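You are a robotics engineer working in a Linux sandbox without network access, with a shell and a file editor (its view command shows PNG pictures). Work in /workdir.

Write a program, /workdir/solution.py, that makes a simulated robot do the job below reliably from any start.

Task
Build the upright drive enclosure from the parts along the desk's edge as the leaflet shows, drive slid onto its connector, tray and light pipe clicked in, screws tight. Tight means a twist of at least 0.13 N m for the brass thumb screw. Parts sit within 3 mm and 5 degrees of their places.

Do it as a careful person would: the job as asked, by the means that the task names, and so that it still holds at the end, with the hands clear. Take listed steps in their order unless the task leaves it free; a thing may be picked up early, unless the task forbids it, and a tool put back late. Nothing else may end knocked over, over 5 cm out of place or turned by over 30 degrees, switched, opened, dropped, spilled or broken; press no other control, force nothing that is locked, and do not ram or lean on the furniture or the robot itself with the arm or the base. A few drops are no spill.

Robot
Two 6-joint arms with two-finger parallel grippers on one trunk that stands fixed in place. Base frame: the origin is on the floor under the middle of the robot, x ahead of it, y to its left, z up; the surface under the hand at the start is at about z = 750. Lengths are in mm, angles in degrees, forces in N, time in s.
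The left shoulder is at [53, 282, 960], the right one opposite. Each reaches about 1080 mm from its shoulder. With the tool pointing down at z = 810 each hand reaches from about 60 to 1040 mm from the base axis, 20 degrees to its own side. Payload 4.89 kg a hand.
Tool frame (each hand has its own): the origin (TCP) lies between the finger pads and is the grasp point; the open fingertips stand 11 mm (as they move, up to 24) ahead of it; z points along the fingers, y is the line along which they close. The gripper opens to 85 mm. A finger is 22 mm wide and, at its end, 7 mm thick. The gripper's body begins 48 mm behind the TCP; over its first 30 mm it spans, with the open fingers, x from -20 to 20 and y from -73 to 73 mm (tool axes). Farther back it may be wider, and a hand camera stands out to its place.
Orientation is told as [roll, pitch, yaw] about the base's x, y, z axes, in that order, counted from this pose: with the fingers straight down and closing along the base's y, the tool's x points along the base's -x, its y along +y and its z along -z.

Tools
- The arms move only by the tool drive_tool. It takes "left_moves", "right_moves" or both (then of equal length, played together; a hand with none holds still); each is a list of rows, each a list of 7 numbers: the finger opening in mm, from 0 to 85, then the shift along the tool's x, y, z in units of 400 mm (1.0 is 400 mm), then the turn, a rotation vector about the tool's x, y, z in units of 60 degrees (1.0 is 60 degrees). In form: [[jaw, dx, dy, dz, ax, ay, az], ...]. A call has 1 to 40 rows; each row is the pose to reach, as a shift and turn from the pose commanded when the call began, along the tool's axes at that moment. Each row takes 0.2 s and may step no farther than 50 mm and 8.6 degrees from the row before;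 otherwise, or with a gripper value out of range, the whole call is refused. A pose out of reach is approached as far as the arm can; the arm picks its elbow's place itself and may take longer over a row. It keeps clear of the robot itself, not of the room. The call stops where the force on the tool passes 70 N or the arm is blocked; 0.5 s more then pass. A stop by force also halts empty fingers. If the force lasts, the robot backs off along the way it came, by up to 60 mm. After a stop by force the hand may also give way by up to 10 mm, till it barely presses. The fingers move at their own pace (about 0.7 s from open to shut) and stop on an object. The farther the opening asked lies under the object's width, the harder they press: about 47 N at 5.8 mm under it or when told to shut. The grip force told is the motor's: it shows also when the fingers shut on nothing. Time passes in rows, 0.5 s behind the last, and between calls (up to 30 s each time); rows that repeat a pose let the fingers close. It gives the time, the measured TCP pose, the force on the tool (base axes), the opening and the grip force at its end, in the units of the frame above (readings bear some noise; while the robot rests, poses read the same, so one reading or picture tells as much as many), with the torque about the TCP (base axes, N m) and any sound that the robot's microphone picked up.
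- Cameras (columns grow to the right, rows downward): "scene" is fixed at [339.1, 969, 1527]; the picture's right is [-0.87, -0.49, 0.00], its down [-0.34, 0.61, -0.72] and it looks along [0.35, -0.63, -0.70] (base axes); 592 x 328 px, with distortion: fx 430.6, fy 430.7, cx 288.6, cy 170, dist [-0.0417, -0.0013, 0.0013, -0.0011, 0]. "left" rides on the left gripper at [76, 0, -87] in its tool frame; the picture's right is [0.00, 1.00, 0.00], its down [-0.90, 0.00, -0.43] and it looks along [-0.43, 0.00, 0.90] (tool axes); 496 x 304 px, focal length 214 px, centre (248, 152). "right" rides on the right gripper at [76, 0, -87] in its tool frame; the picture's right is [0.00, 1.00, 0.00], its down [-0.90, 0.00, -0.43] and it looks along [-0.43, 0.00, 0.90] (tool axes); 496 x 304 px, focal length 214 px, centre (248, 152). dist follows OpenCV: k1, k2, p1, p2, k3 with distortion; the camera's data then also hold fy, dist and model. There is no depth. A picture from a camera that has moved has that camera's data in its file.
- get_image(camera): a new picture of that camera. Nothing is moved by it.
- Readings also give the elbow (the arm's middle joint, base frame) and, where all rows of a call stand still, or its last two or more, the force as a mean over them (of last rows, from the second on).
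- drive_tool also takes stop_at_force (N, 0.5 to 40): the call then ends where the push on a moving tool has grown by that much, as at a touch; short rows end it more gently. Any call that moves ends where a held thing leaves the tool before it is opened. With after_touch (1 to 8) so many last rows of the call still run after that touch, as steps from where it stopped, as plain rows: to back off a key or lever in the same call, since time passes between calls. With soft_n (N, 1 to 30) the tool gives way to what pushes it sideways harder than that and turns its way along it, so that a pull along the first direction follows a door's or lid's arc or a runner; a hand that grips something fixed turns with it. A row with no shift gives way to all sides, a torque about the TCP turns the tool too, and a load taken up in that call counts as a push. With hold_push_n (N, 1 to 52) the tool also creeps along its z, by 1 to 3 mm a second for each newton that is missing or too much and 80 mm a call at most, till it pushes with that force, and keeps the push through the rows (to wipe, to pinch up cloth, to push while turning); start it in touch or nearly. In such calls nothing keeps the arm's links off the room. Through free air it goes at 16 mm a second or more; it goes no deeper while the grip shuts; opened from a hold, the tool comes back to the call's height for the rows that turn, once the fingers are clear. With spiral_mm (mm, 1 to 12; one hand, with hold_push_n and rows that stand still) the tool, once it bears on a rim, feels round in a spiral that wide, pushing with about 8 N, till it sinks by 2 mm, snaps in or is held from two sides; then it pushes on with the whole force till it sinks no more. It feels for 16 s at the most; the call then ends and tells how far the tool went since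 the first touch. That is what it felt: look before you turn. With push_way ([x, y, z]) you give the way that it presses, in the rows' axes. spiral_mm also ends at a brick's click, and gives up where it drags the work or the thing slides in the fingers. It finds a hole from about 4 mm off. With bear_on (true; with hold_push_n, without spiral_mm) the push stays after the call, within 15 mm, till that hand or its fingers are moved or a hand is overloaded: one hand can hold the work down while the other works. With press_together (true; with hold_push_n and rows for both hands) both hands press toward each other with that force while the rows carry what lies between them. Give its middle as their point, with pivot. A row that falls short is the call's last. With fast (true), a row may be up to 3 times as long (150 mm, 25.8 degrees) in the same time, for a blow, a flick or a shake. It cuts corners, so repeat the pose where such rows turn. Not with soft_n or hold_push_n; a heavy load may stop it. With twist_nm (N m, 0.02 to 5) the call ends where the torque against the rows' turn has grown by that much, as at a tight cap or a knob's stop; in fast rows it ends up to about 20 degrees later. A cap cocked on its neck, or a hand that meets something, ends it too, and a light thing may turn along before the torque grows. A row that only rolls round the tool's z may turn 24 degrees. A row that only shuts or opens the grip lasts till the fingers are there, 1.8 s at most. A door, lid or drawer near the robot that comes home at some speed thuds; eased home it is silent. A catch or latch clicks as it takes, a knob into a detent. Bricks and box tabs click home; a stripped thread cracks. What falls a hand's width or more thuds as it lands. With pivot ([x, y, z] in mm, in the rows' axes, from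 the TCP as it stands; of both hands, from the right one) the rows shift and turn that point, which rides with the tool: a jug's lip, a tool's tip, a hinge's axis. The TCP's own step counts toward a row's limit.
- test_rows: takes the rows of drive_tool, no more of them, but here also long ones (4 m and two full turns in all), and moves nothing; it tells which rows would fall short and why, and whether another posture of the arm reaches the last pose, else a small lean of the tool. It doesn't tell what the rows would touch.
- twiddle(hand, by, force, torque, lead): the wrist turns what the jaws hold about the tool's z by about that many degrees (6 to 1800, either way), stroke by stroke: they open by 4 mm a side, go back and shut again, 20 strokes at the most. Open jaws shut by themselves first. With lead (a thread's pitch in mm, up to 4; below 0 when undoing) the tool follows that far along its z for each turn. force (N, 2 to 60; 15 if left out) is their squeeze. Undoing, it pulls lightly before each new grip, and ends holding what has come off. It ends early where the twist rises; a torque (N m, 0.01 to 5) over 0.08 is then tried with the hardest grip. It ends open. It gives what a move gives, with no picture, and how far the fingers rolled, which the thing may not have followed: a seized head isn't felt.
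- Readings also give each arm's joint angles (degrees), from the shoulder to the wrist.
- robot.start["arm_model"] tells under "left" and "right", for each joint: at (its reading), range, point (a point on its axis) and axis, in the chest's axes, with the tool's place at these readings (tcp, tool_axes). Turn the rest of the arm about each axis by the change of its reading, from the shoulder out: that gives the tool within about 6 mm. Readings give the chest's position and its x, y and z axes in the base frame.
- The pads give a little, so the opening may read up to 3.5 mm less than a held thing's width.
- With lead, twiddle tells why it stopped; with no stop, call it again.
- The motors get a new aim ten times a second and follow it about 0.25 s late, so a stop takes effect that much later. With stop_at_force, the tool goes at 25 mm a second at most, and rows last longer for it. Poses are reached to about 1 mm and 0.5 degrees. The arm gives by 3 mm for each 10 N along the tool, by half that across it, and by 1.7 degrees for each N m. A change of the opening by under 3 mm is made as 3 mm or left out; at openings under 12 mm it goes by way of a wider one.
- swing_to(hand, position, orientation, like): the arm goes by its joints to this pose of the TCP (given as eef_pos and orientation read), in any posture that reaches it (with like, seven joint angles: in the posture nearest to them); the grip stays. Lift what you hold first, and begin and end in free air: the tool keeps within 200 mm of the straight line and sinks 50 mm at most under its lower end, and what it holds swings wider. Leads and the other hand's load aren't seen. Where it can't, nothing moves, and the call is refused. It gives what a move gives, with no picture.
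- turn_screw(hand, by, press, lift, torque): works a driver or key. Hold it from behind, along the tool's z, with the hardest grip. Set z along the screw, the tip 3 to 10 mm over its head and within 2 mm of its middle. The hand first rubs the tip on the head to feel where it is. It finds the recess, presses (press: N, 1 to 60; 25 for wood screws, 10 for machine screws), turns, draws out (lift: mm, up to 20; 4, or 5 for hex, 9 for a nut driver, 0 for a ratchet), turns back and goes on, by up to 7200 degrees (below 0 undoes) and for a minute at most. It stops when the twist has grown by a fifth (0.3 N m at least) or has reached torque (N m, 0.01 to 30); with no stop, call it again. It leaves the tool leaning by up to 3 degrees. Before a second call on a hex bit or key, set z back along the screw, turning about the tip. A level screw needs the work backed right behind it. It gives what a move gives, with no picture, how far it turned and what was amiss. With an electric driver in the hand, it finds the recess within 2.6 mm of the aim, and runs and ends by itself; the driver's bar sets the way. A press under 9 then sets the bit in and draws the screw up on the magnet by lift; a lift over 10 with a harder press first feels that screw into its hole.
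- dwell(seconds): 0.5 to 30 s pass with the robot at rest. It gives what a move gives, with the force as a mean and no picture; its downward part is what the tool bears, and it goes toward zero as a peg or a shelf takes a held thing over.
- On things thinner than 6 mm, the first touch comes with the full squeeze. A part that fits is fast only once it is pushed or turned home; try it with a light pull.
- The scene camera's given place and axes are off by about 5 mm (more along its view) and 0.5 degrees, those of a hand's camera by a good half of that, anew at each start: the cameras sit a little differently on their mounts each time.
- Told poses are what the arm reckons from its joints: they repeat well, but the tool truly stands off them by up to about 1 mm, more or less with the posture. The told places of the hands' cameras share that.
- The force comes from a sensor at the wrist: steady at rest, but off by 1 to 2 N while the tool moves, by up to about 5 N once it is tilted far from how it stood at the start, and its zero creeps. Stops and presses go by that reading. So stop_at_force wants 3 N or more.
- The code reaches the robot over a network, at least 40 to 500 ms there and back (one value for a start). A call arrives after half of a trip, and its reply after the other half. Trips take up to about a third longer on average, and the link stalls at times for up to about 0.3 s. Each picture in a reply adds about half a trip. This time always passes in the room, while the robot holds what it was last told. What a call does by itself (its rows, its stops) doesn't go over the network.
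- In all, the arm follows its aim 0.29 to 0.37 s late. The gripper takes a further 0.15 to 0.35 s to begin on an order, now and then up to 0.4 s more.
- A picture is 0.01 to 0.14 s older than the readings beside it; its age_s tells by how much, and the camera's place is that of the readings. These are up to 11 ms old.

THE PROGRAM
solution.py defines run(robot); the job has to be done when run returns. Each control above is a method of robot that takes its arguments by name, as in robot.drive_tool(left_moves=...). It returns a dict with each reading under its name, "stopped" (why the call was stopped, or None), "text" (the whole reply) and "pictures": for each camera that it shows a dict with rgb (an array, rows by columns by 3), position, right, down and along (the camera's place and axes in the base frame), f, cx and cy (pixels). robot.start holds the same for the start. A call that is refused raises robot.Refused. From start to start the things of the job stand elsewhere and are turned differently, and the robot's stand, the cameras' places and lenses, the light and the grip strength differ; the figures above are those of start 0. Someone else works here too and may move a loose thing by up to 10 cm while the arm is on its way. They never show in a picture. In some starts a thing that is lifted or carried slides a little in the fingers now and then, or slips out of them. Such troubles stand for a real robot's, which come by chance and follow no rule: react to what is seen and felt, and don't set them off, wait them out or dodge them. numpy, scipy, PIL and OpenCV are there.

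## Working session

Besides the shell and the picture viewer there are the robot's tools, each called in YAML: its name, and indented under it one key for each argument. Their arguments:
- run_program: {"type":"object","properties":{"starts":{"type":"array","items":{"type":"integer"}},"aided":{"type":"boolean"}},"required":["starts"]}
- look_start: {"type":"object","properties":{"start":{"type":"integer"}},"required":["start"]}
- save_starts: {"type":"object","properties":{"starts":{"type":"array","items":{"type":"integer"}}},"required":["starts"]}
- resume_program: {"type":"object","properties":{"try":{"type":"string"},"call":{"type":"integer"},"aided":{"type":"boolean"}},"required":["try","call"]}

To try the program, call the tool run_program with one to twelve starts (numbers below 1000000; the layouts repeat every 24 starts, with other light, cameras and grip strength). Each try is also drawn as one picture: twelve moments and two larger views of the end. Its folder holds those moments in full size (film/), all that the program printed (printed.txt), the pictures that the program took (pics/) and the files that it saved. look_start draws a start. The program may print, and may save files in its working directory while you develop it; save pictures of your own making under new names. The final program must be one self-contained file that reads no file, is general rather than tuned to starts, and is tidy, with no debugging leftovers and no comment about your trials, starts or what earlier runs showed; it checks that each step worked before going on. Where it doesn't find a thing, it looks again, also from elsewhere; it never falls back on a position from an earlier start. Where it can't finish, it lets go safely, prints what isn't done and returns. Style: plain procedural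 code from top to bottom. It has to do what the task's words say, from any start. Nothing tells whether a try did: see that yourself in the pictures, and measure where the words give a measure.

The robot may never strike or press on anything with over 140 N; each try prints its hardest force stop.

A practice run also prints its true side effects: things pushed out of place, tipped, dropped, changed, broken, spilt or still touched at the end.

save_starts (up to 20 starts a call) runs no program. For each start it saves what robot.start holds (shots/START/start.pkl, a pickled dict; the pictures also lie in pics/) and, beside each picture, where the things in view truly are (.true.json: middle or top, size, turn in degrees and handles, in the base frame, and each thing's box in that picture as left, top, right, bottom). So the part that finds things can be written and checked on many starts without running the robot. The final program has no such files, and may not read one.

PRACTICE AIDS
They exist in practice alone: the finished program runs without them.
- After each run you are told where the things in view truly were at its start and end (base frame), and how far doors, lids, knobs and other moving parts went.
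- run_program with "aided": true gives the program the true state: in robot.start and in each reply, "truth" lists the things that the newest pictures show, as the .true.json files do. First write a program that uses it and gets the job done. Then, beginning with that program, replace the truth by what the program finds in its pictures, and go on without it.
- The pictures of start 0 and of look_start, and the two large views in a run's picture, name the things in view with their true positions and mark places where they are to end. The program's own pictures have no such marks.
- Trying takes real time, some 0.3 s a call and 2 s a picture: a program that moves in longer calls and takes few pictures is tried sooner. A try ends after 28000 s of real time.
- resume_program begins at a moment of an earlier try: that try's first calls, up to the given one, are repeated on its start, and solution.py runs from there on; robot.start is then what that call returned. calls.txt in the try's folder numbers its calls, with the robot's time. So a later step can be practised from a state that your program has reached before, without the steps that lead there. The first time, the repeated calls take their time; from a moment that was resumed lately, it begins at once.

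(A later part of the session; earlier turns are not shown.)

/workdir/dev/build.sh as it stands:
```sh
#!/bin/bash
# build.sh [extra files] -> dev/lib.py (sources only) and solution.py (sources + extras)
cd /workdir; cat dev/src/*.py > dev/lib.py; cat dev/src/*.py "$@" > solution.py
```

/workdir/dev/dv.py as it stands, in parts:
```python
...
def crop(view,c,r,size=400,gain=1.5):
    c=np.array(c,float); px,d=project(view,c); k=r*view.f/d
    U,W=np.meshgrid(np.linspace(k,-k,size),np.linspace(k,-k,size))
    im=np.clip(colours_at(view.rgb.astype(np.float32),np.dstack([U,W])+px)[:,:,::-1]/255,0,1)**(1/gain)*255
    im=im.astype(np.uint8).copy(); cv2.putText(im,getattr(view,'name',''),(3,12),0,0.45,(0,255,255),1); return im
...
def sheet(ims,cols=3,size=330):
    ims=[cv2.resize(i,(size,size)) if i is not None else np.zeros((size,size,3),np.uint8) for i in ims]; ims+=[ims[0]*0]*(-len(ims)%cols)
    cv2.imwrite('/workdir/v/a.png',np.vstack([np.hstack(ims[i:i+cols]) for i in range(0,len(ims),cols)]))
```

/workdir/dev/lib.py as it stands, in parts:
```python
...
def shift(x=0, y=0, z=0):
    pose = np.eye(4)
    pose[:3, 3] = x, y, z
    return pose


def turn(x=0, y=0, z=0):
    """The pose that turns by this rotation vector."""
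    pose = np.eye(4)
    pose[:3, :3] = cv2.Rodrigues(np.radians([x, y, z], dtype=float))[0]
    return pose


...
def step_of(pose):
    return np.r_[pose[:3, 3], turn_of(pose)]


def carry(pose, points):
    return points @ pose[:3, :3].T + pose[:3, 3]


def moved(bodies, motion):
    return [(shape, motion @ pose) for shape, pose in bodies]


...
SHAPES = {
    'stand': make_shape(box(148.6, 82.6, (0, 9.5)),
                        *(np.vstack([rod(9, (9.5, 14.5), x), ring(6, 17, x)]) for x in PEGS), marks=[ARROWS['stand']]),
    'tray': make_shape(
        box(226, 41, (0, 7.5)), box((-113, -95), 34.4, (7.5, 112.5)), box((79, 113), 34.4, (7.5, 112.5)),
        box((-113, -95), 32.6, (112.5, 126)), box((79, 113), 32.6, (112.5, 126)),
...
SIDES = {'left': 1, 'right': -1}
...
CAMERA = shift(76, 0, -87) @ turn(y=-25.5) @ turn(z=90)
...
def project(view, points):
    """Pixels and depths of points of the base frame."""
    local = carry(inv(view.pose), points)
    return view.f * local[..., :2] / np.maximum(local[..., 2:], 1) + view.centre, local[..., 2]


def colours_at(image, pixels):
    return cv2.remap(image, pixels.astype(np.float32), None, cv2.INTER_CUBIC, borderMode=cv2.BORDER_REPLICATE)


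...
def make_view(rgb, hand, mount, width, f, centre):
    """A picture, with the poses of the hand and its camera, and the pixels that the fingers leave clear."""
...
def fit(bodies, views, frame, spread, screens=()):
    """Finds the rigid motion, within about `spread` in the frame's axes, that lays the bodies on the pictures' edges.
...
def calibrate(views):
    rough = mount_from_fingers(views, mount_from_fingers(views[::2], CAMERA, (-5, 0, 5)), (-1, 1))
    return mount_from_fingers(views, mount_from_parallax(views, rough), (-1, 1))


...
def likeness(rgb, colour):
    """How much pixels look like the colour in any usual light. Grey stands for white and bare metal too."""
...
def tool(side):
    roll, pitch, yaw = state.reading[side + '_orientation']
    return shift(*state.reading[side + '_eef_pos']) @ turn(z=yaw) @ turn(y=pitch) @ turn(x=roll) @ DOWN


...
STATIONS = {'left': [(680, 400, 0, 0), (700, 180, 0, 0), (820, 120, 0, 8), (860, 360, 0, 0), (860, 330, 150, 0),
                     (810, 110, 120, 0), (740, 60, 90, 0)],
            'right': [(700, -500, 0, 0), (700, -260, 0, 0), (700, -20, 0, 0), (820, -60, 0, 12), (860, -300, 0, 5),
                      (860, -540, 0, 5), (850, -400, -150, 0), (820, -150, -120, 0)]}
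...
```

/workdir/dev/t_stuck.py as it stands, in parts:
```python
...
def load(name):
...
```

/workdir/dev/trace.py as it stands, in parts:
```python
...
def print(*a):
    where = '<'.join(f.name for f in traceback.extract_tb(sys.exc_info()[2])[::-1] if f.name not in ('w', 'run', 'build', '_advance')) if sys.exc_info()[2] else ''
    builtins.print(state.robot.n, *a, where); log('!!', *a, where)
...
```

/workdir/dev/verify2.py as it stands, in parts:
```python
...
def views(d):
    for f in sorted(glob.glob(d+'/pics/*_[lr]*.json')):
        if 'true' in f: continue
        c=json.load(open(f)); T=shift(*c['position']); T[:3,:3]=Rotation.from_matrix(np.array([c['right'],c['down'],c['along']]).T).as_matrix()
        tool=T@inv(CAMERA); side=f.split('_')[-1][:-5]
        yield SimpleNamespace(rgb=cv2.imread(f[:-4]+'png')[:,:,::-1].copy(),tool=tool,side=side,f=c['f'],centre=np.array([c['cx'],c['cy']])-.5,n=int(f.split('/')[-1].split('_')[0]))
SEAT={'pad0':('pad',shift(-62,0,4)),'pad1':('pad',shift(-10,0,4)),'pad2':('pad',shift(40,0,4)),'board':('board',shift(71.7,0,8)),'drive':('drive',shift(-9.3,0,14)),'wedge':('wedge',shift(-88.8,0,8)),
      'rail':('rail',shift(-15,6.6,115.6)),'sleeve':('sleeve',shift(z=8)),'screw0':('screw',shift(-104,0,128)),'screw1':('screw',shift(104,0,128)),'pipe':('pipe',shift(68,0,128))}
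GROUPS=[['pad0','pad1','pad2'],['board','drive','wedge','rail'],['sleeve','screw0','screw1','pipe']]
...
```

```bash
cd /workdir && cat > dev/verify4.py <<'E'
"""as verify3, choosing the pictures by colour: RUN start:x,y,yaw ..."""
from verify2 import *
def shows(v,k,P):
    kind,S=SEAT[k]; top=SHAPES[kind].solids[0]; c=np.r_[top.mean(0)[:2],top[:,2].max()-.5]; pts=carry(P@S,c+np.array([(x,y,0) for x in(-3,0,3) for y in(-3,0,3)]))
    w=SimpleNamespace(pose=v.tool@CAMERA,f=v.f,centre=v.centre); px,d=project(w,pts)
    return (d>60).all() and (d<330).all() and (abs(px-v.centre)<v.centre-5).all() and norm(v.tool[:3,3]-pts[4])>55 and likeness(colours_at(v.rgb,px[None]),SHAPES[kind].colour).mean()>.15
for a in sys.argv[2:]:
    s,p=a.split(':'); x,y,yaw=map(float,p.split(',')); P=shift(x,y,760)@turn(z=yaw); R=sorted(views(f'runs/{sys.argv[1]}_start{s}'),key=lambda v:v.n)
    M={h:calibrate([make_view(v.rgb,v.tool,CAMERA,85,v.f,v.centre) for v in [v for v in R if v.side==h and v.n>0][:len(STATIONS[h])]]) for h in SIDES}
    rail=[v for v in R[20:] if shows(v,'rail',P)]; pads=[v for v in R[20:] if sum(shows(v,k,P) for k in GROUPS[0])>=2 and shows(v,'pad1',P)]
    ims=[]; out=[]
    for g,C in zip(GROUPS,(pads[-6:],rail[-5:],R[-2:])):
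        F=[]
        for v in C:
            w=SimpleNamespace(**vars(make_view(v.rgb,v.tool,M[v.side],85,v.f,v.centre)),name=f'{s}/{v.n}'); L=[]
            for dx in range(-18,19,9):
                Q=P@shift(dx); B=[(SHAPES['stand'],Q@shift(z=-10)),(SHAPES['tray'],Q)]+[(SHAPES[SEAT[k][0]],Q@SEAT[k][1]) for k in g]
                mo,m=fit(B,[w],Q,(4,4,1,.2,.2,2)); L.append((m,moved(B,mo)))
            m,Q=max(L,key=lambda r:r[0]); F.append((m*np.mean([fit([b],[w],b[1],(.3,)*6,[c for c in Q if c is not b])[1] for b in Q[2:]]),w,Q))
        if not F: ims.append(None); out.append('NONE'); continue
        F.sort(key=lambda f:-f[0]); _,w,Q=F[0]; ims.append(crop(w,carry(Q[1][1],np.array([0,0,15. if 'pad0' in g else 100 if 'rail' in g else 128])),95 if 'pad0' in g else 135))
        for i,k in enumerate(g):
            r=[]
            for _,w,Q in F[:3]:
                b=Q[2+i]; fr=shift(*carry(b[1],b[0].middle)-Q[1][1][:3,3])@Q[1][1]; mo,m=fit([b],[w],fr,(2,2,1,2,2,2),[c for c in Q if c is not b]); r.append((m,step_of(inv(fr)@mo@fr)))
            m,e=max(r,key=lambda r:r[0]); out.append('%s %.1f/%.0fd(%.2f)'%(k,norm(e[:3]),norm(e[3:5] if k[:3] in('scr','pip') else e[3:]),m) if m else k+' unseen')
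    print(s,*out,flush=True); pickle.dump(ims,open(f'/tmp/ver{s}.pkl','wb'))
E
timeout 570 dev/py dev/verify4.py 049 120:730,-1,-79 121:831,-99,-90 122:724,54,-90 123:835,81,-99.5 124:794,-5,100 125:839,-133,-68 126:729,-41,-78 128:868,-13,-94 129:782,77,61 130:825,3,-102 131:725,103,90
```

```text
120 pad0 0.3/0d(0.85) pad1 0.3/1d(0.83) pad2 0.5/0d(0.84) board 0.5/0d(0.73) drive 2.9/2d(0.61) wedge 0.8/1d(0.79) rail 0.3/1d(0.88) sleeve 0.4/0d(0.84) screw0 1.3/1d(0.57) screw1 0.2/0d(0.71) pipe 0.4/0d(0.65)
121 pad0 0.4/1d(0.83) pad1 0.4/1d(0.82) pad2 0.2/0d(0.81) board 0.9/3d(0.62) drive 1.2/1d(0.64) wedge 0.8/0d(0.74) rail 0.5/0d(0.91) sleeve 0.3/0d(0.80) screw0 1.5/1d(0.61) screw1 0.3/1d(0.72) pipe 1.3/1d(0.53)
122 pad0 0.7/1d(0.85) pad1 0.3/1d(0.85) pad2 0.4/0d(0.81) board 0.7/1d(0.74) drive 0.5/0d(0.65) wedge 0.8/0d(0.84) rail 0.8/1d(0.88) sleeve 0.3/0d(0.70) screw0 0.6/1d(0.54) screw1 0.3/0d(0.76) pipe 0.5/0d(0.68)
123 pad0 0.2/0d(0.87) pad1 0.3/0d(0.84) pad2 0.5/0d(0.77) board 0.9/1d(0.74) drive 1.6/3d(0.59) wedge 0.1/1d(0.81) rail 0.7/0d(0.90) sleeve 0.6/0d(0.86) screw0 0.9/1d(0.61) screw1 0.3/1d(0.69) pipe 0.3/0d(0.52)
124 pad0 0.4/0d(0.83) pad1 0.4/0d(0.86) pad2 0.4/1d(0.80) board 0.2/1d(0.67) drive 1.2/1d(0.58) wedge 0.9/0d(0.76) rail 0.6/0d(0.86) sleeve 0.2/0d(0.86) screw0 unseen screw1 0.3/1d(0.60) pipe 0.2/0d(0.56)
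125 pad0 0.4/1d(0.82) pad1 0.3/0d(0.85) pad2 0.6/0d(0.83) board 0.4/0d(0.69) drive 0.4/0d(0.64) wedge 0.1/0d(0.70) rail 0.7/2d(0.83) sleeve 0.4/0d(0.86) screw0 0.2/0d(0.70) screw1 0.3/1d(0.72) pipe 0.2/0d(0.70)
126 pad0 0.6/0d(0.83) pad1 0.5/1d(0.77) pad2 0.5/0d(0.78) board 1.7/1d(0.62) drive 3.1/1d(0.59) wedge 0.2/1d(0.74) rail 0.8/0d(0.89) sleeve 0.3/0d(0.82) screw0 unseen screw1 0.4/2d(0.72) pipe 0.6/0d(0.50)
128 pad0 0.4/0d(0.87) pad1 0.5/0d(0.87) pad2 0.3/0d(0.77) board 0.5/0d(0.76) drive 1.4/2d(0.63) wedge 0.7/0d(0.77) rail 0.7/0d(0.92) sleeve 0.4/0d(0.85) screw0 0.6/1d(0.56) screw1 0.4/1d(0.73) pipe 0.1/0d(0.55)
129 pad0 0.9/1d(0.81) pad1 0.7/1d(0.77) pad2 0.3/1d(0.77) board 0.8/1d(0.54) drive 1.4/1d(0.50) wedge 0.6/1d(0.76) rail 0.7/1d(0.87) sleeve 0.5/0d(0.84) screw0 unseen screw1 0.2/0d(0.66) pipe 0.4/0d(0.64)
130 pad0 0.4/0d(0.81) pad1 0.4/0d(0.87) pad2 0.6/0d(0.81) board 0.6/1d(0.67) drive 2.8/2d(0.63) wedge 0.6/0d(0.75) rail 0.7/0d(0.89) sleeve 1.0/0d(0.84) screw0 unseen screw1 0.4/1d(0.79) pipe 0.2/0d(0.63)
131 pad0 0.5/0d(0.86) pad1 0.5/0d(0.88) pad2 0.4/0d(0.86) board 0.8/1d(0.75) drive 0.5/0d(0.78) wedge 0.5/1d(0.73) rail 0.7/1d(0.89) sleeve 0.8/0d(0.83) screw0 0.9/0d(0.64) screw1 0.7/1d(0.51) pipe 0.3/0d(0.55)
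```

```bash
cd /workdir; cat > dev/b_tmp.py <<'E'
from verify2 import *
P=shift(729,-41,760)@turn(z=-78); c=carry(P,np.array([-104,0,134.])); ims=[]
for v in sorted(views('runs/049_start126'),key=lambda v:-v.n):
    w=SimpleNamespace(rgb=v.rgb,pose=v.tool@CAMERA,f=v.f,centre=v.centre,name=f'126/{v.n}'); px,d=project(w,c)
    if 0<d<330 and (abs(px-v.centre)<v.centre-15).all() and len(ims)<4: ims.append(crop(w,c,40))
for s in 120,126,130: ims.append(pickle.load(open(f'/tmp/ver{s}.pkl','rb'))[1])
sheet(ims,4,330)
E
dev/py dev/b_tmp.py; cat /tmp/fuzz3?.txt | grep -c " ok "; grep -h "FAIL\|CRASH" /tmp/fuzz3?.txt | cut -c1-330
```

```text
23
252 FAIL 045_start76 426 drive 20s 7 | drive:l7 DROP drive (570,95,-86 lying) !!something has slipped from the left hand<drive<travel<fit_in !!the drive offers no hold<plan_sweep<any_plan<next_move !!the drive offers no hold<plan_sweep<any_plan<next_move !!the drive offers no hold<plan_sweep<any_plan<next_move !!the drive offers
```

View /workdir/v/a.png

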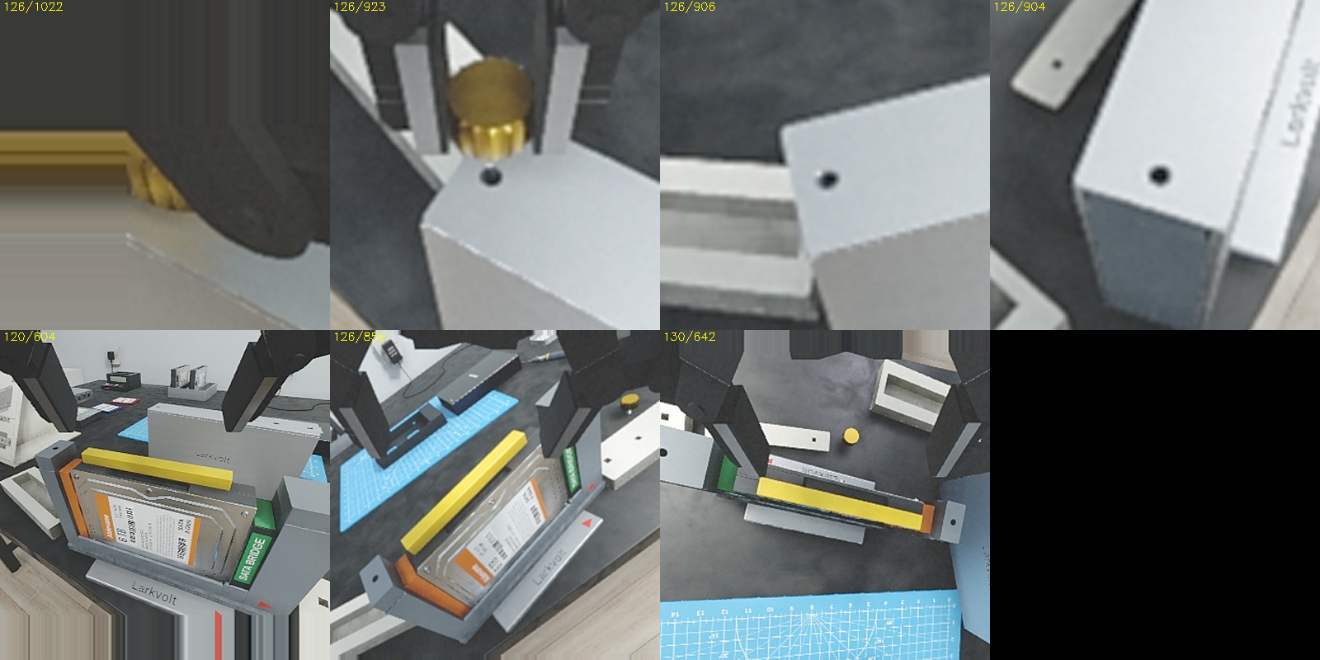

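```bash
while pgrep -f "t_fuzz.py" >/dev/null && [ $((++i)) -lt 230 ]; do sleep 10; done; cat /tmp/fuzz3?.txt | grep -c " ok "; grep -h "FAIL\|CRASH" /tmp/fuzz3?.txt | cut -c1-420
```

```text
Still running in the background as job /tmp/bash_jobs.1000/a2da8cde5205 (pid 8265).
```

```bash
cd /workdir; pgrep -fa t_fuzz; cat /tmp/fuzz3?.txt | grep -c " ok "; grep -h "FAIL\|CRASH" /tmp/fuzz3?.txt | cut -c1-420; cmp solution.py dev/solution048.py && echo "solution.py is still 048"; diff -r dev/src dev/src048
```

```text
98
232 FAIL 046_start86 352 drive 24s 7 | drive:l7 DROP drive (697,219,118 lying) !!something has slipped from the left hand<drive<travel<fit_in !!the drive offers no hold<plan_sweep<any_plan<next_move !!the drive offers no hold<plan_sweep<any_plan<next_move !!the drive offers no hold<plan_sweep<any_plan<next_move !!the drive offers no hold<plan_sweep<any_plan<next_move !!the drive offers no hold<plan_sweep<any_plan<nex
252 FAIL 045_start76 426 drive 20s 7 | drive:l7 DROP drive (570,95,-86 lying) !!something has slipped from the left hand<drive<travel<fit_in !!the drive offers no hold<plan_sweep<any_plan<next_move !!the drive offers no hold<plan_sweep<any_plan<next_move !!the drive offers no hold<plan_sweep<any_plan<next_move !!the drive offers no hold<plan_sweep<any_plan<next_move !!the drive offers no hold<plan_sweep<any_plan<next
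solution.py is still 048
diff -r dev/src/60_plan.py dev/src048/60_plan.py
229c229
<                   for cost, x, y in sorted(cheapest_cells(costs, 4 if 'holder' in thing.kind else 25))[:12]]
---
>                   for cost, x, y in sorted(cheapest_cells(costs, 25))[:12]]
236,237c236
<     shape, margin = SHAPES[thing.kind], 2.5 if 'holder' in thing.kind else 10
<     spots = [spot for spot in free_spots(thing, obstacles) if gap([(shape, spot.pose)], reserved) > margin]
---
>     spots = [spot for spot in free_spots(thing, obstacles) if gap([(SHAPES[thing.kind], spot.pose)], reserved) > 10]
286c285
<     for count in range(min(8, len(neighbours)) + 1):
---
>     for count in range(6):
295,296c294
<             staying = [body(each) for each in neighbours[:count] if 'holder' in each.kind]
<             hold = relay(thing, starts, list(ends), obstacles + staying, reserved)
---
>             hold = relay(thing, starts, list(ends), obstacles, reserved)
```

```bash
cd /workdir; (dev/py dev/t_sim.py 7 9 14 0 1 2 3 4 5 6 8 10 > /tmp/sim_a.txt 2>&1 &); sleep 3; dev/py dev/t_sim.py 11 12 13 15 16 17 18 19 20 21 22 23 > /tmp/sim_b.txt 2>&1; while pgrep -f "dev/t_sim.py" >/dev/null && [ $((++i)) -lt 100 ]; do pgrep -f "python3 dev/t_sim.py 7" | grep -qv $$ || break; sleep 5; done; cat /tmp/sim_a.txt /tmp/sim_b.txt | grep -v "Gimbal\|Fake.drive" | cut -c1-230
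```

```text
Still running in the background as job /tmp/bash_jobs.1000/4e0256e46dbb (pid 9236).
```

```bash
ps aux | grep "t_sim" | grep -v grep | cut -c1-150; cat /tmp/sim_a.txt /tmp/sim_b.txt | grep -v "Gimbal\|Fake.drive" | cut -c1-230
```

```text
   The enclosure is built.
7 calls 428 pics 125 112s (852,28,90) rail:r29->(748,-364,0) sleeve:l37->(820,-232,120) pipe:r37->(680,54,90 lying)
   The enclosure is built.
9 calls 419 pics 125 116s (784,76,-120) tray:r31->(787,-391,-120 lying) tray:r39->(800,-200,90) parts holder:r25->(632,-172,-90)
   The enclosure is built.
14 calls 419 pics 125 115s (806,-4,-90) tray:r30->(871,-512,-90 lying) tray:r38->(852,-292,90) pipe:r34->(681,106,60 lying)
   The enclosure is built.
0 calls 479 pics 137 138s (730,-2,-80) pad:r24->(856,-272,60) rail:r25->(772,-472,120) tray:r44->(824,-592,180) sleeve:l41->(912,0,-90) screw:r35->(868,-204,0) pipe:l38->(892,-2,-90 lying)
   The enclosure is built.
1 calls 403 pics 121 94s (830,-64,-90) tray:r40->(828,-496,60) sleeve:r36->(880,-368,-90) rail:l16 pipe:r15
   The enclosure is built.
2 calls 427 pics 129 109s (724,56,-90) rail:r25->(788,-404,150) tray:r49->(820,-504,180) sleeve:l38->(904,0,-90) pipe:r34->(859,-106,-120 lying)
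  if reason := note(state.robot.drive_tool(**{side + '_moves': rows}, **options))['stopped']:
   The enclosure is built.
3 calls 475 pics 137 154s (836,84,-100) tray:r38->(828,-380,60) pad:r40->(852,-104,0) sleeve:l39->(852,-192,90) rail:r50->(799,-424,180 lying) screw:r33->(860,-168,0) pipe:r39->(712,14,90 lying)
   The enclosure is built.
4 calls 390 pics 121 98s (788,28,-80) tray:r31->(791,-391,-120 lying) tray:r39->(800,-268,90) rail:l16 pipe:r15
   The enclosure is built.
5 calls 409 pics 125 112s (842,-98,-70) tray:r33->(895,-480,-90 lying) tray:r42->(868,-400,90) drive:r28->(840,-424,90)
   The enclosure is built.
6 calls 433 pics 129 116s (730,-38,-80) screw:r25->(840,-440,0) pipe:l29->(720,286,90 lying) tray:r44->(824,-512,180) sleeve:r40->(824,-524,150)
   The enclosure is built.
11 calls 419 pics 125 108s (724,100,-90) screw:r25->(844,-300,0) sleeve:l37->(904,-4,90) screw:r36->(896,100,0)
   The enclosure is built.
12 calls 436 pics 129 121s (814,-32,90) tray:r30->(887,-428,-90 lying) tray:r40->(780,-492,60) sleeve:l46->(828,-284,120) screw:r28->(680,-92,0)
   The enclosure is built.
13 calls 408 pics 125 127s (690,-26,-90) pad:r25->(872,-320,0) rail:r25->(748,-456,0) pipe:r34->(840,-6,-90 lying)
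   The enclosure is built.
15 calls 426 pics 125 116s (724,4,90) pad:r26->(924,-304,0) pad:r26->(792,-492,0) pipe:l36->(875,106,120 lying)
   The enclosure is built.
16 calls 435 pics 129 144s (734,114,-100) rail:l46->(887,-80,180 lying) tray:r38->(828,-404,60) sleeve:l43->(824,-396,150) screw:r29->(856,-104,0) pipe:r17
   The enclosure is built.
17 calls 391 pics 121 111s (730,-102,100) pad:r23->(832,-268,0) pad:r25->(816,-336,0)
   The enclosure is built.
18 calls 420 pics 121 126s (814,8,-90) screw:r23->(812,-192,0) sleeve:r36->(820,-472,90)
   The enclosure is built.
19 calls 357 pics 113 95s (764,28,120)
   The enclosure is built.
20 calls 421 pics 121 113s (798,36,100) tray:r39->(780,-444,60) pipe:r34->(808,-162,-90 lying)
   The enclosure is built.
21 calls 384 pics 121 88s (740,-102,90) tray:r34->(947,-536,-90 lying) tray:r42->(824,-508,180) pipe:r15
```

```bash
cd /workdir; for i in $(seq 50); do ps aux | grep -q "[p]ython3.13 dev/t_sim" || break; sleep 8; done; cat /tmp/sim_a.txt /tmp/sim_b.txt | grep -c "is built"; grep -h "Setback\|Not fitted\|Traceback\|OUT OF\|JUMP" /tmp/sim_?.txt; dev/build.sh; python3 dev/lint.py; diff solution.py dev/solution048.py; cp solution.py dev/solution050.py; cp -r dev/src dev/src050
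```

```text
24
attrs never read set() {None}
long Counter() 2098
1114c1114
<                   for cost, x, y in sorted(cheapest_cells(costs, 4 if 'holder' in thing.kind else 25))[:12]]
---
>                   for cost, x, y in sorted(cheapest_cells(costs, 25))[:12]]
1121,1122c1121
<     shape, margin = SHAPES[thing.kind], 2.5 if 'holder' in thing.kind else 10
<     spots = [spot for spot in free_spots(thing, obstacles) if gap([(shape, spot.pose)], reserved) > margin]
---
>     spots = [spot for spot in free_spots(thing, obstacles) if gap([(SHAPES[thing.kind], spot.pose)], reserved) > 10]
1171c1170
<     for count in range(min(8, len(neighbours)) + 1):
---
>     for count in range(6):
1180,1181c1179
<             staying = [body(each) for each in neighbours[:count] if 'holder' in each.kind]
<             hold = relay(thing, starts, list(ends), obstacles + staying, reserved)
---
>             hold = relay(thing, starts, list(ends), obstacles, reserved)
```

run_program:
  starts: [127,151,153,134,132,133,136,139,141,143,146,150]
  aided: false

```text
start 127: the program ran to its end; ended at 3217 s after 998 calls; force stops 0; side effects: enc rest was pushed out of place; picture: runs/050_start127/film.png
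truly, at the start (base frame, mm): enclosure stand middle [848.0, 61.0, 758.0], turned 88.0 degrees; damper pad middle [735.0, -85.0, 755.0], turned -108.0 degrees; damper pad middle [799.0, -145.0, 755.0], turned 155.0 degrees; bridge board middle [678.0, -214.0, 802.0], turned 4.0 degrees; locking wedge middle [675.0, -168.0, 806.0], turned -86.0 degrees; drive rail middle [774.0, 53.0, 757.0], turned -88.0 degrees; upright sleeve middle [832.0, 267.0, 810.0], turned -85.0 degrees; upright tray middle [894.0, -206.0, 813.0], turned -93.0 degrees; archive drive middle [726.0, 274.0, 805.0], turned 10.0 degrees; brass thumb screw middle [764.0, -282.0, 761.0], turned -72.0 degrees; brass thumb screw middle [685.0, 126.0, 761.0], turned -19.0 degrees; light pipe middle [806.0, -83.0, 756.0], turned 177.0 degrees; archive drive holder middle [726.0, 274.0, 761.0], turned -80.0 degrees; enclosure parts holder middle [671.0, -124.0, 760.0], turned -86.0 degrees; enclosure leaflet middle [788.0, 635.0, 883.0], turned -80.0 degrees; rail holder middle [752.0, 40.0, 755.0], turned -90.0 degrees
truly, at the end (base frame, mm): enclosure stand middle [858.0, 26.0, 758.0], turned 82.0 degrees; upright sleeve middle [859.0, 25.0, 829.0], turned 81.0 degrees; upright tray middle [858.0, 26.0, 823.0], turned 81.0 degrees; brass thumb screw middle [874.0, 129.0, 889.0], turned -38.0 degrees; light pipe middle [869.0, 93.0, 887.0], turned -174.0 degrees; enclosure leaflet middle [788.0, 635.0, 883.0], turned -80.0 degrees
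truly, parts that move: screw box lid turns from 0 (shut) to 150 (open) degrees: -0 at the start, -0 to -0 on the way, -0 at the end; black enclosure power switch turns from -12 (shut) to 12 (open) degrees: -12 at the start, -12 to -12 on the way, -12 at the end
Setback: something has slipped from the right hand.
Setback: something has slipped from the left hand.
The enclosure is built.

start 151: the program ran to its end; ended at 3472 s after 914 calls; force stops 0; side effects: enc wedge on the floor; picture: runs/050_start151/film.png
truly, at the start (base frame, mm): enclosure stand middle [848.0, 61.0, 758.0], turned 88.0 degrees; damper pad middle [735.0, -85.0, 755.0], turned -108.0 degrees; damper pad middle [799.0, -145.0, 755.0], turned 155.0 degrees; bridge board middle [678.0, -214.0, 802.0], turned 4.0 degrees; locking wedge middle [675.0, -169.0, 806.0], turned -86.0 degrees; drive rail middle [774.0, 53.0, 757.0], turned -88.0 degrees; upright sleeve middle [832.0, 267.0, 810.0], turned -85.0 degrees; upright tray middle [894.0, -206.0, 813.0], turned -93.0 degrees; archive drive middle [726.0, 274.0, 805.0], turned 10.0 degrees; brass thumb screw middle [764.0, -282.0, 761.0], turned -72.0 degrees; brass thumb screw middle [685.0, 126.0, 761.0], turned -19.0 degrees; light pipe middle [806.0, -83.0, 756.0], turned 177.0 degrees; enclosure parts holder middle [671.0, -124.0, 760.0], turned -86.0 degrees; archive drive holder middle [726.0, 274.0, 761.0], turned -80.0 degrees; rail holder middle [752.0, 40.0, 755.0], turned -90.0 degrees; screwdriver middle [1024.0, -249.0, 757.0], turned -153.0 degrees
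truly, at the end (base frame, mm): enclosure stand middle [854.0, 32.0, 758.0], turned 89.0 degrees; bridge board middle [854.0, 100.0, 816.0], turned 180.0 degrees; locking wedge middle [500.0, -29.0, 5.0], turned 165.0 degrees; drive rail middle [748.0, -364.0, 757.0], turned -180.0 degrees; upright sleeve middle [816.0, -229.0, 810.0], turned 120.0 degrees; upright tray middle [854.0, 32.0, 823.0], turned 90.0 degrees; archive drive middle [853.0, 23.0, 825.0], turned 180.0 degrees; brass thumb screw middle [772.0, -295.0, 760.0], turned -148.0 degrees; brass thumb screw middle [685.0, 126.0, 761.0], turned -19.0 degrees; enclosure leaflet middle [789.0, 635.0, 883.0], turned -80.0 degrees
truly, parts that move: screw box lid turns from 0 (shut) to 150 (open) degrees: -0 at the start, -0 to -0 on the way, -0 at the end; black enclosure power switch turns from -12 (shut) to 12 (open) degrees: -12 at the start, -12 to -12 on the way, -12 at the end; spray bottle trigger turns from 0 (shut) to 20 (open) degrees: -0 at the start, -0 to -0 on the way, -0 at the end
Setback: something has slipped from the left hand.
Setback: something has slipped from the right hand.
Setback: something has slipped from the right hand.
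Setback: the wedge is not to be found.
Setback: the wedge is not to be found.
Setback: the wedge is not to be found.
Setback: the wedge is not to be found.
Setback: the wedge is not to be found.
Not fitted: wedge, rail, sleeve, screw, screw, pipe.

start 153: the program ran to its end; ended at 2216 s after 736 calls; force stops 0; side effects: none; picture: runs/050_start153/film.png
truly, at the start (base frame, mm): enclosure stand middle [828.0, 35.0, 758.0], turned 11.0 degrees; damper pad middle [591.0, 221.0, 755.0], turned 172.0 degrees; damper pad middle [618.0, 42.0, 755.0], turned 90.0 degrees; damper pad middle [617.0, 95.0, 755.0], turned 52.0 degrees; bridge board middle [662.0, -276.0, 802.0], turned 0.0 degrees; locking wedge middle [662.0, -230.0, 806.0], turned -90.0 degrees; drive rail middle [677.0, 39.0, 763.0], turned -81.0 degrees; upright sleeve middle [837.0, 238.0, 812.0], turned 34.0 degrees; upright tray middle [784.0, -151.0, 769.0], turned 102.0 degrees; archive drive middle [670.0, 233.0, 805.0], turned -11.0 degrees; brass thumb screw middle [604.0, -116.0, 761.0], turned -22.0 degrees; brass thumb screw middle [709.0, -356.0, 761.0], turned -62.0 degrees; light pipe middle [705.0, -182.0, 756.0], turned 109.0 degrees; archive drive holder middle [670.0, 233.0, 761.0], turned -101.0 degrees; enclosure parts holder middle [662.0, -185.0, 760.0], turned -90.0 degrees; enclosure leaflet middle [752.0, 615.0, 883.0], turned -86.0 degrees
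truly, at the end (base frame, mm): enclosure stand middle [786.0, 81.0, 758.0], turned 60.0 degrees; bridge board middle [819.0, 141.0, 816.0], turned 150.0 degrees; upright sleeve middle [785.0, 81.0, 829.0], turned 60.0 degrees; upright tray middle [786.0, 81.0, 823.0], turned 60.0 degrees; brass thumb screw middle [837.0, 171.0, 889.0], turned -31.0 degrees; brass thumb screw middle [734.0, -10.0, 889.0], turned -81.0 degrees; enclosure leaflet middle [752.0, 615.0, 883.0], turned -86.0 degrees
truly, parts that move: screw box lid turns from 0 (shut) to 150 (open) degrees: -0 at the start, -0 to -0 on the way, -0 at the end; black enclosure power switch turns from -12 (shut) to 12 (open) degrees: -12 at the start, -12 to -12 on the way, -12 at the end
The enclosure is built.

start 134: the program ran to its end; ended at 2413 s after 757 calls; force stops 0; side effects: none; picture: runs/050_start134/film.png
truly, at the start (base frame, mm): enclosure stand middle [876.0, 9.0, 760.0], turned -15.0 degrees; damper pad middle [663.0, -92.0, 755.0], turned 117.0 degrees; damper pad middle [641.0, -210.0, 755.0], turned 45.0 degrees; damper pad middle [719.0, -86.0, 755.0], turned 131.0 degrees; bridge board middle [712.0, -326.0, 802.0], turned 0.0 degrees; locking wedge middle [712.0, -280.0, 806.0], turned -90.0 degrees; drive rail middle [731.0, 40.0, 763.0], turned -109.0 degrees; upright sleeve middle [859.0, 219.0, 810.0], turned -88.0 degrees; upright tray middle [854.0, -245.0, 769.0], turned -92.0 degrees; archive drive middle [750.0, 233.0, 805.0], turned 13.0 degrees; brass thumb screw middle [659.0, -143.0, 761.0], turned -129.0 degrees; brass thumb screw middle [676.0, -410.0, 761.0], turned 85.0 degrees; light pipe middle [759.0, -239.0, 756.0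], turned -98.0 degrees; enclosure parts holder middle [712.0, -235.0, 760.0], turned -90.0 degrees; archive drive holder middle [750.0, 233.0, 761.0], turned -77.0 degrees; rail holder middle [731.0, 40.0, 755.0], turned -109.0 degrees
truly, at the end (base frame, mm): enclosure stand middle [806.0, -5.0, 758.0], turned 90.0 degrees; upright sleeve middle [805.0, -5.0, 829.0], turned 90.0 degrees; upright tray middle [806.0, -5.0, 823.0], turned 90.0 degrees; brass thumb screw middle [806.0, -109.0, 889.0], turned -167.0 degrees; brass thumb screw middle [806.0, 99.0, 889.0], turned 103.0 degrees; light pipe middle [805.0, 63.0, 887.0], turned -166.0 degrees; enclosure leaflet middle [780.0, 599.0, 883.0], turned -79.0 degrees
truly, parts that move: screw box lid turns from 0 (shut) to 150 (open) degrees: -0 at the start, -0 to -0 on the way, -0 at the end
The enclosure is built.

start 132: the program ran to its end; ended at 2340 s after 737 calls; force stops 0; side effects: none; picture: runs/050_start132/film.png
truly, at the start (base frame, mm): enclosure stand middle [865.0, -51.0, 758.0], turned 78.0 degrees; damper pad middle [864.0, -252.0, 755.0], turned 157.0 degrees; damper pad middle [791.0, 144.0, 755.0], turned 46.0 degrees; damper pad middle [817.0, -199.0, 755.0], turned 112.0 degrees; bridge board middle [682.0, -386.0, 802.0], turned -4.0 degrees; locking wedge middle [685.0, -340.0, 806.0], turned -94.0 degrees; drive rail middle [899.0, 130.0, 757.0], turned -89.0 degrees; upright sleeve middle [871.0, 273.0, 812.0], turned -177.0 degrees; upright tray middle [849.0, -437.0, 769.0], turned 81.0 degrees; archive drive middle [702.0, 160.0, 805.0], turned 7.0 degrees; brass thumb screw middle [658.0, -476.0, 761.0], turned 81.0 degrees; brass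 thumb screw middle [700.0, -144.0, 761.0], turned -46.0 degrees; light pipe middle [705.0, -25.0, 756.0], turned -67.0 degrees; enclosure parts holder middle [688.0, -295.0, 760.0], turned -94.0 degrees; archive drive holder middle [702.0, 160.0, 761.0], turned -83.0 degrees; enclosure leaflet middle [782.0, 542.0, 883.0], turned -78.0 degrees
truly, at the end (base frame, mm): enclosure stand middle [815.0, -35.0, 758.0], turned -90.0 degrees; upright sleeve middle [815.0, -35.0, 829.0], turned -89.0 degrees; upright tray middle [815.0, -35.0, 823.0], turned -90.0 degrees; brass thumb screw middle [816.0, -139.0, 889.0], turned 99.0 degrees; brass thumb screw middle [814.0, 69.0, 889.0], turned -56.0 degrees; light pipe middle [816.0, -103.0, 887.0], turned -178.0 degrees; enclosure leaflet middle [782.0, 542.0, 883.0], turned -78.0 degrees; enclosure parts holder middle [688.0, -295.0, 760.0], turned -94.0 degrees
truly, parts that move: screw box lid turns from 0 (shut) to 150 (open) degrees: -0 at the start, -0 to -0 on the way, -0 at the end
The enclosure is built.

start 133: the program ran to its end; ended at 2302 s after 735 calls; force stops 0; side effects: none; picture: runs/050_start133/film.png
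truly, at the start (base frame, mm): enclosure stand middle [897.0, -36.0, 760.0], turned 17.0 degrees; damper pad middle [658.0, -25.0, 755.0], turned 69.0 degrees; damper pad middle [758.0, -355.0, 755.0], turned 76.0 degrees; damper pad middle [851.0, -142.0, 755.0], turned 164.0 degrees; bridge board middle [697.0, -349.0, 802.0], turned 0.0 degrees; locking wedge middle [697.0, -303.0, 806.0], turned -90.0 degrees; drive rail middle [698.0, -66.0, 757.0], turned 90.0 degrees; upright sleeve middle [845.0, 182.0, 810.0], turned -93.0 degrees; upright tray middle [887.0, -235.0, 815.0], turned 177.0 degrees; archive drive middle [692.0, 182.0, 805.0], turned 8.0 degrees; brass thumb screw middle [739.0, -532.0, 761.0], turned 32.0 degrees; brass thumb screw middle [807.0, -129.0, 761.0], turned 96.0 degrees; light pipe middle [823.0, -380.0, 756.0], turned 153.0 degrees; enclosure parts holder middle [697.0, -258.0, 760.0], turned -90.0 degrees; archive drive holder middle [692.0, 182.0, 761.0], turned -82.0 degrees; rail holder middle [752.0, -60.0, 755.0], turned -90.0 degrees
truly, at the end (base frame, mm): enclosure stand middle [676.0, -28.0, 758.0], turned -90.0 degrees; upright sleeve middle [675.0, -28.0, 829.0], turned -90.0 degrees; upright tray middle [676.0, -28.0, 823.0], turned -90.0 degrees; brass thumb screw middle [676.0, -132.0, 889.0], turned 59.0 degrees; light pipe middle [675.0, -96.0, 887.0], turned -165.0 degrees; enclosure leaflet middle [783.0, 575.0, 883.0], turned -81.0 degrees
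truly, parts that move: screw box lid turns from 0 (shut) to 150 (open) degrees: -0 at the start, -0 to -0 on the way, -0 at the end
The enclosure is built.

start 136: the program ran to its end; ended at 2571 s after 749 calls; force stops 0; side effects: none; picture: runs/050_start136/film.png
truly, at the start (base frame, mm): enclosure stand middle [912.0, 77.0, 758.0], turned 106.0 degrees; damper pad middle [940.0, 295.0, 755.0], turned 48.0 degrees; damper pad middle [823.0, 261.0, 755.0], turned 116.0 degrees; bridge board middle [744.0, -218.0, 802.0], turned -3.0 degrees; locking wedge middle [746.0, -172.0, 806.0], turned -93.0 degrees; drive rail middle [728.0, 143.0, 756.0], turned 26.0 degrees; upright sleeve middle [875.0, 318.0, 810.0], turned -90.0 degrees; upright tray middle [906.0, -271.0, 769.0], turned -94.0 degrees; archive drive middle [726.0, 322.0, 805.0], turned 5.0 degrees; brass thumb screw middle [683.0, -36.0, 761.0], turned -43.0 degrees; brass thumb screw middle [815.0, -25.0, 761.0], turned -76.0 degrees; light pipe middle [777.0, -271.0, 756.0], turned -129.0 degrees; archive drive holder middle [726.0, 322.0, 761.0], turned -85.0 degrees; enclosure parts holder middle [749.0, -127.0, 760.0], turned -93.0 degrees; rail holder middle [802.0, 90.0, 755.0], turned -90.0 degrees
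truly, at the end (base frame, mm): enclosure stand middle [728.0, 119.0, 758.0], turned 77.0 degrees; upright sleeve middle [728.0, 119.0, 829.0], turned 77.0 degrees; upright tray middle [728.0, 119.0, 823.0], turned 77.0 degrees; archive drive middle [726.0, 110.0, 825.0], turned 167.0 degrees; brass thumb screw middle [751.0, 221.0, 889.0], turned -128.0 degrees; brass thumb screw middle [705.0, 18.0, 889.0], turned -97.0 degrees; light pipe middle [743.0, 185.0, 887.0], turned -131.0 degrees; archive drive holder middle [726.0, 322.0, 761.0], turned -85.0 degrees
truly, parts that move: screw box lid turns from 0 (shut) to 150 (open) degrees: -0 at the start, -0 to -0 on the way, -0 at the end
The enclosure is built.

start 139: the program ran to its end; ended at 2301 s after 641 calls; force stops 0; side effects: none; picture: runs/050_start139/film.png
truly, at the start (base frame, mm): enclosure stand middle [845.0, -55.0, 758.0], turned 88.0 degrees; damper pad middle [763.0, -86.0, 755.0], turned 142.0 degrees; damper pad middle [845.0, -324.0, 755.0], turned 114.0 degrees; damper pad middle [726.0, -365.0, 755.0], turned -175.0 degrees; bridge board middle [662.0, -376.0, 802.0], turned 0.0 degrees; locking wedge middle [662.0, -330.0, 806.0], turned -90.0 degrees; drive rail middle [639.0, -2.0, 757.0], turned -102.0 degrees; upright sleeve middle [796.0, 155.0, 810.0], turned 133.0 degrees; upright tray middle [775.0, -288.0, 813.0], turned -90.0 degrees; archive drive middle [649.0, 159.0, 805.0], turned -1.0 degrees; brass thumb screw middle [711.0, -243.0, 761.0], turned -50.0 degrees; brass thumb screw middle [637.0, -134.0, 761.0], turned 6.0 degrees; light pipe middle [595.0, -459.0, 756.0], turned 65.0 degrees; archive drive holder middle [649.0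, 159.0, 761.0], turned -91.0 degrees; enclosure parts holder middle [662.0, -285.0, 760.0], turned -90.0 degrees; rail holder middle [702.0, -60.0, 755.0], turned -90.0 degrees
truly, at the end (base frame, mm): enclosure stand middle [764.0, 48.0, 758.0], turned 119.0 degrees; upright sleeve middle [765.0, 48.0, 829.0], turned 119.0 degrees; upright tray middle [764.0, 48.0, 823.0], turned 119.0 degrees; brass thumb screw middle [815.0, -43.0, 889.0], turned -29.0 degrees; brass thumb screw middle [714.0, 139.0, 889.0], turned 58.0 degrees; enclosure leaflet middle [750.0, 491.0, 883.0], turned -87.0 degrees; enclosure parts holder middle [662.0, -285.0, 760.0], turned -90.0 degrees
truly, parts that move: screw box lid turns from 0 (shut) to 150 (open) degrees: -0 at the start, -0 to -0 on the way, -0 at the end; black enclosure power switch turns from -12 (shut) to 12 (open) degrees: -12 at the start, -12 to -12 on the way, -12 at the end
The enclosure is built.

start 141: the program ran to its end; ended at 2178 s after 688 calls; force stops 0; side effects: none; picture: runs/050_start141/film.png
truly, at the start (base frame, mm): enclosure stand middle [903.0, -98.0, 758.0], turned 1.0 degrees; damper pad middle [886.0, -220.0, 755.0], turned -99.0 degrees; damper pad middle [935.0, -271.0, 755.0], turned -109.0 degrees; damper pad middle [939.0, -204.0, 755.0], turned -33.0 degrees; bridge board middle [762.0, -426.0, 802.0], turned 0.0 degrees; locking wedge middle [762.0, -380.0, 806.0], turned -90.0 degrees; drive rail middle [703.0, -248.0, 757.0], turned 96.0 degrees; upright sleeve middle [935.0, 102.0, 812.0], turned -151.0 degrees; upright tray middle [812.0, -558.0, 769.0], turned 172.0 degrees; archive drive middle [734.0, 101.0, 805.0], turned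 7.0 degrees; brass thumb screw middle [690.0, -338.0, 761.0], turned -84.0 degrees; brass thumb screw middle [910.0, -330.0, 761.0], turned -9.0 degrees; light pipe middle [842.0, -379.0, 756.0], turned -45.0 degrees; enclosure parts holder middle [762.0, -335.0, 760.0], turned -90.0 degrees; archive drive holder middle [734.0, 101.0, 761.0], turned -83.0 degrees; rail holder middle [802.0, -110.0, 755.0], turned -90.0 degrees
truly, at the end (base frame, mm): enclosure stand middle [733.0, -110.0, 758.0], turned 97.0 degrees; upright sleeve middle [734.0, -111.0, 829.0], turned 97.0 degrees; upright tray middle [733.0, -110.0, 823.0], turned 97.0 degrees; brass thumb screw middle [745.0, -213.0, 889.0], turned -86.0 degrees; brass thumb screw middle [721.0, -7.0, 889.0], turned 19.0 degrees; light pipe middle [726.0, -43.0, 887.0], turned -173.0 degrees
truly, parts that move: screw box lid turns from 0 (shut) to 150 (open) degrees: -0 at the start, -0 to -0 on the way, -0 at the end
The enclosure is built.

start 143: the program ran to its end; ended at 2545 s after 786 calls; force stops 0; side effects: none; picture: runs/050_start143/film.png
truly, at the start (base frame, mm): enclosure stand middle [902.0, 160.0, 758.0], turned -70.0 degrees; damper pad middle [692.0, -184.0, 755.0], turned 160.0 degrees; damper pad middle [704.0, -251.0, 755.0], turned -126.0 degrees; damper pad middle [711.0, -24.0, 755.0], turned 38.0 degrees; bridge board middle [762.0, -326.0, 802.0], turned 0.0 degrees; locking wedge middle [762.0, -280.0, 806.0], turned -90.0 degrees; drive rail middle [919.0, -92.0, 757.0], turned 4.0 degrees; upright sleeve middle [925.0, 301.0, 812.0], turned -9.0 degrees; upright tray middle [879.0, -246.0, 813.0], turned -93.0 degrees; archive drive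 middle [726.0, 168.0, 805.0], turned 2.0 degrees; brass thumb screw middle [818.0, -459.0, 761.0], turned 56.0 degrees; brass thumb screw middle [807.0, -304.0, 761.0], turned 124.0 degrees; light pipe middle [866.0, 5.0, 756.0], turned 42.0 degrees; archive drive holder middle [726.0, 168.0, 761.0], turned -88.0 degrees; enclosure leaflet middle [839.0, 577.0, 883.0], turned -81.0 degrees; enclosure parts holder middle [762.0, -235.0, 760.0], turned -90.0 degrees
truly, at the end (base frame, mm): enclosure stand middle [823.0, 143.0, 758.0], turned -79.0 degrees; upright sleeve middle [824.0, 143.0, 829.0], turned -79.0 degrees; upright tray middle [823.0, 143.0, 823.0], turned -79.0 degrees; brass thumb screw middle [843.0, 41.0, 889.0], turned 56.0 degrees; brass thumb screw middle [803.0, 245.0, 889.0], turned -169.0 degrees; light pipe middle [837.0, 76.0, 887.0], turned -168.0 degrees
truly, parts that move: screw box lid turns from 0 (shut) to 150 (open) degrees: -0 at the start, -0 to -0 on the way, -0 at the end
Setback: something has slipped from the left hand.
The enclosure is built.

start 146: the program ran to its end; ended at 2419 s after 743 calls; force stops 0; side effects: none; picture: runs/050_start146/film.png
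truly, at the start (base frame, mm): enclosure stand middle [922.0, 59.0, 758.0], turned -92.0 degrees; damper pad middle [814.0, 399.0, 755.0], turned 52.0 degrees; bridge board middle [724.0, -268.0, 802.0], turned -10.0 degrees; locking wedge middle [732.0, -223.0, 806.0], turned -100.0 degrees; drive rail middle [735.0, 67.0, 757.0], turned 89.0 degrees; upright sleeve middle [879.0, 303.0, 810.0], turned -88.0 degrees; upright tray middle [904.0, -244.0, 769.0], turned -111.0 degrees; archive drive middle [724.0, 305.0, 805.0], turned 5.0 degrees; brass thumb screw middle [816.0, -22.0, 761.0], turned 137.0 degrees; brass thumb screw middle [848.0, -230.0, 761.0], turned -53.0 degrees; light pipe middle [811.0, -69.0, 756.0], turned 31.0 degrees; archive drive holder middle [725.0, 305.0, 761.0], turned -85.0 degrees; enclosure parts holder middle [740.0, -179.0, 760.0], turned -100.0 degrees; rail holder middle [802.0, 90.0, 755.0], turned -90.0 degrees; enclosure leaflet middle [831.0, 680.0, 883.0], turned -81.0 degrees
truly, at the end (base frame, mm): enclosure stand middle [729.0, 55.0, 758.0], turned -79.0 degrees; upright sleeve middle [730.0, 54.0, 829.0], turned -79.0 degrees; upright tray middle [729.0, 55.0, 823.0], turned -79.0 degrees; brass thumb screw middle [749.0, -47.0, 889.0], turned -45.0 degrees; brass thumb screw middle [710.0, 157.0, 889.0], turned -20.0 degrees; light pipe middle [742.0, -13.0, 887.0], turned 175.0 degrees
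truly, parts that move: screw box lid turns from 0 (shut) to 150 (open) degrees: -0 at the start, -0 to -0 on the way, -0 at the end; black enclosure power switch turns from -12 (shut) to 12 (open) degrees: -12 at the start, -12 to -12 on the way, -12 at the end
The enclosure is built.

start 150: the program ran to its end; ended at 2424 s after 764 calls; force stops 0; side effects: none; picture: runs/050_start150/film.png
truly, at the start (base frame, mm): enclosure stand middle [903.0, -45.0, 758.0], turned -77.0 degrees; damper pad middle [937.0, -334.0, 755.0], turned 149.0 degrees; damper pad middle [847.0, -346.0, 755.0], turned -145.0 degrees; bridge board middle [751.0, -361.0, 802.0], turned 0.0 degrees; locking wedge middle [751.0, -316.0, 806.0], turned -90.0 degrees; drive rail middle [887.0, -209.0, 757.0], turned -38.0 degrees; upright sleeve middle [875.0, 168.0, 810.0], turned -90.0 degrees; upright tray middle [849.0, -511.0, 769.0], turned -169.0 degrees; archive drive middle [777.0, 163.0, 805.0], turned -10.0 degrees; brass thumb screw middle [735.0, -21.0, 761.0], turned -5.0 degrees; brass thumb screw middle [806.0, -275.0, 761.0], turned 132.0 degrees; light pipe middle [728.0, -105.0, 756.0], turned -29.0 degrees; enclosure parts holder middle [751.0, -271.0, 760.0], turned -90.0 degrees; archive drive holder middle [777.0, 163.0, 761.0], turned -100.0 degrees; enclosure leaflet middle [828.0, 538.0, 883.0], turned -80.0 degrees
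truly, at the end (base frame, mm): enclosure stand middle [724.0, -40.0, 758.0], turned -79.0 degrees; upright sleeve middle [724.0, -40.0, 829.0], turned -79.0 degrees; upright tray middle [724.0, -40.0, 823.0], turned -79.0 degrees; brass thumb screw middle [744.0, -142.0, 889.0], turned -44.0 degrees; light pipe middle [737.0, -106.0, 887.0], turned -65.0 degrees; enclosure leaflet middle [828.0, 538.0, 883.0], turned -80.0 degrees
truly, parts that move: screw box lid turns from 0 (shut) to 150 (open) degrees: -0 at the start, -0 to -0 on the way, -0 at the end
The enclosure is built.
```

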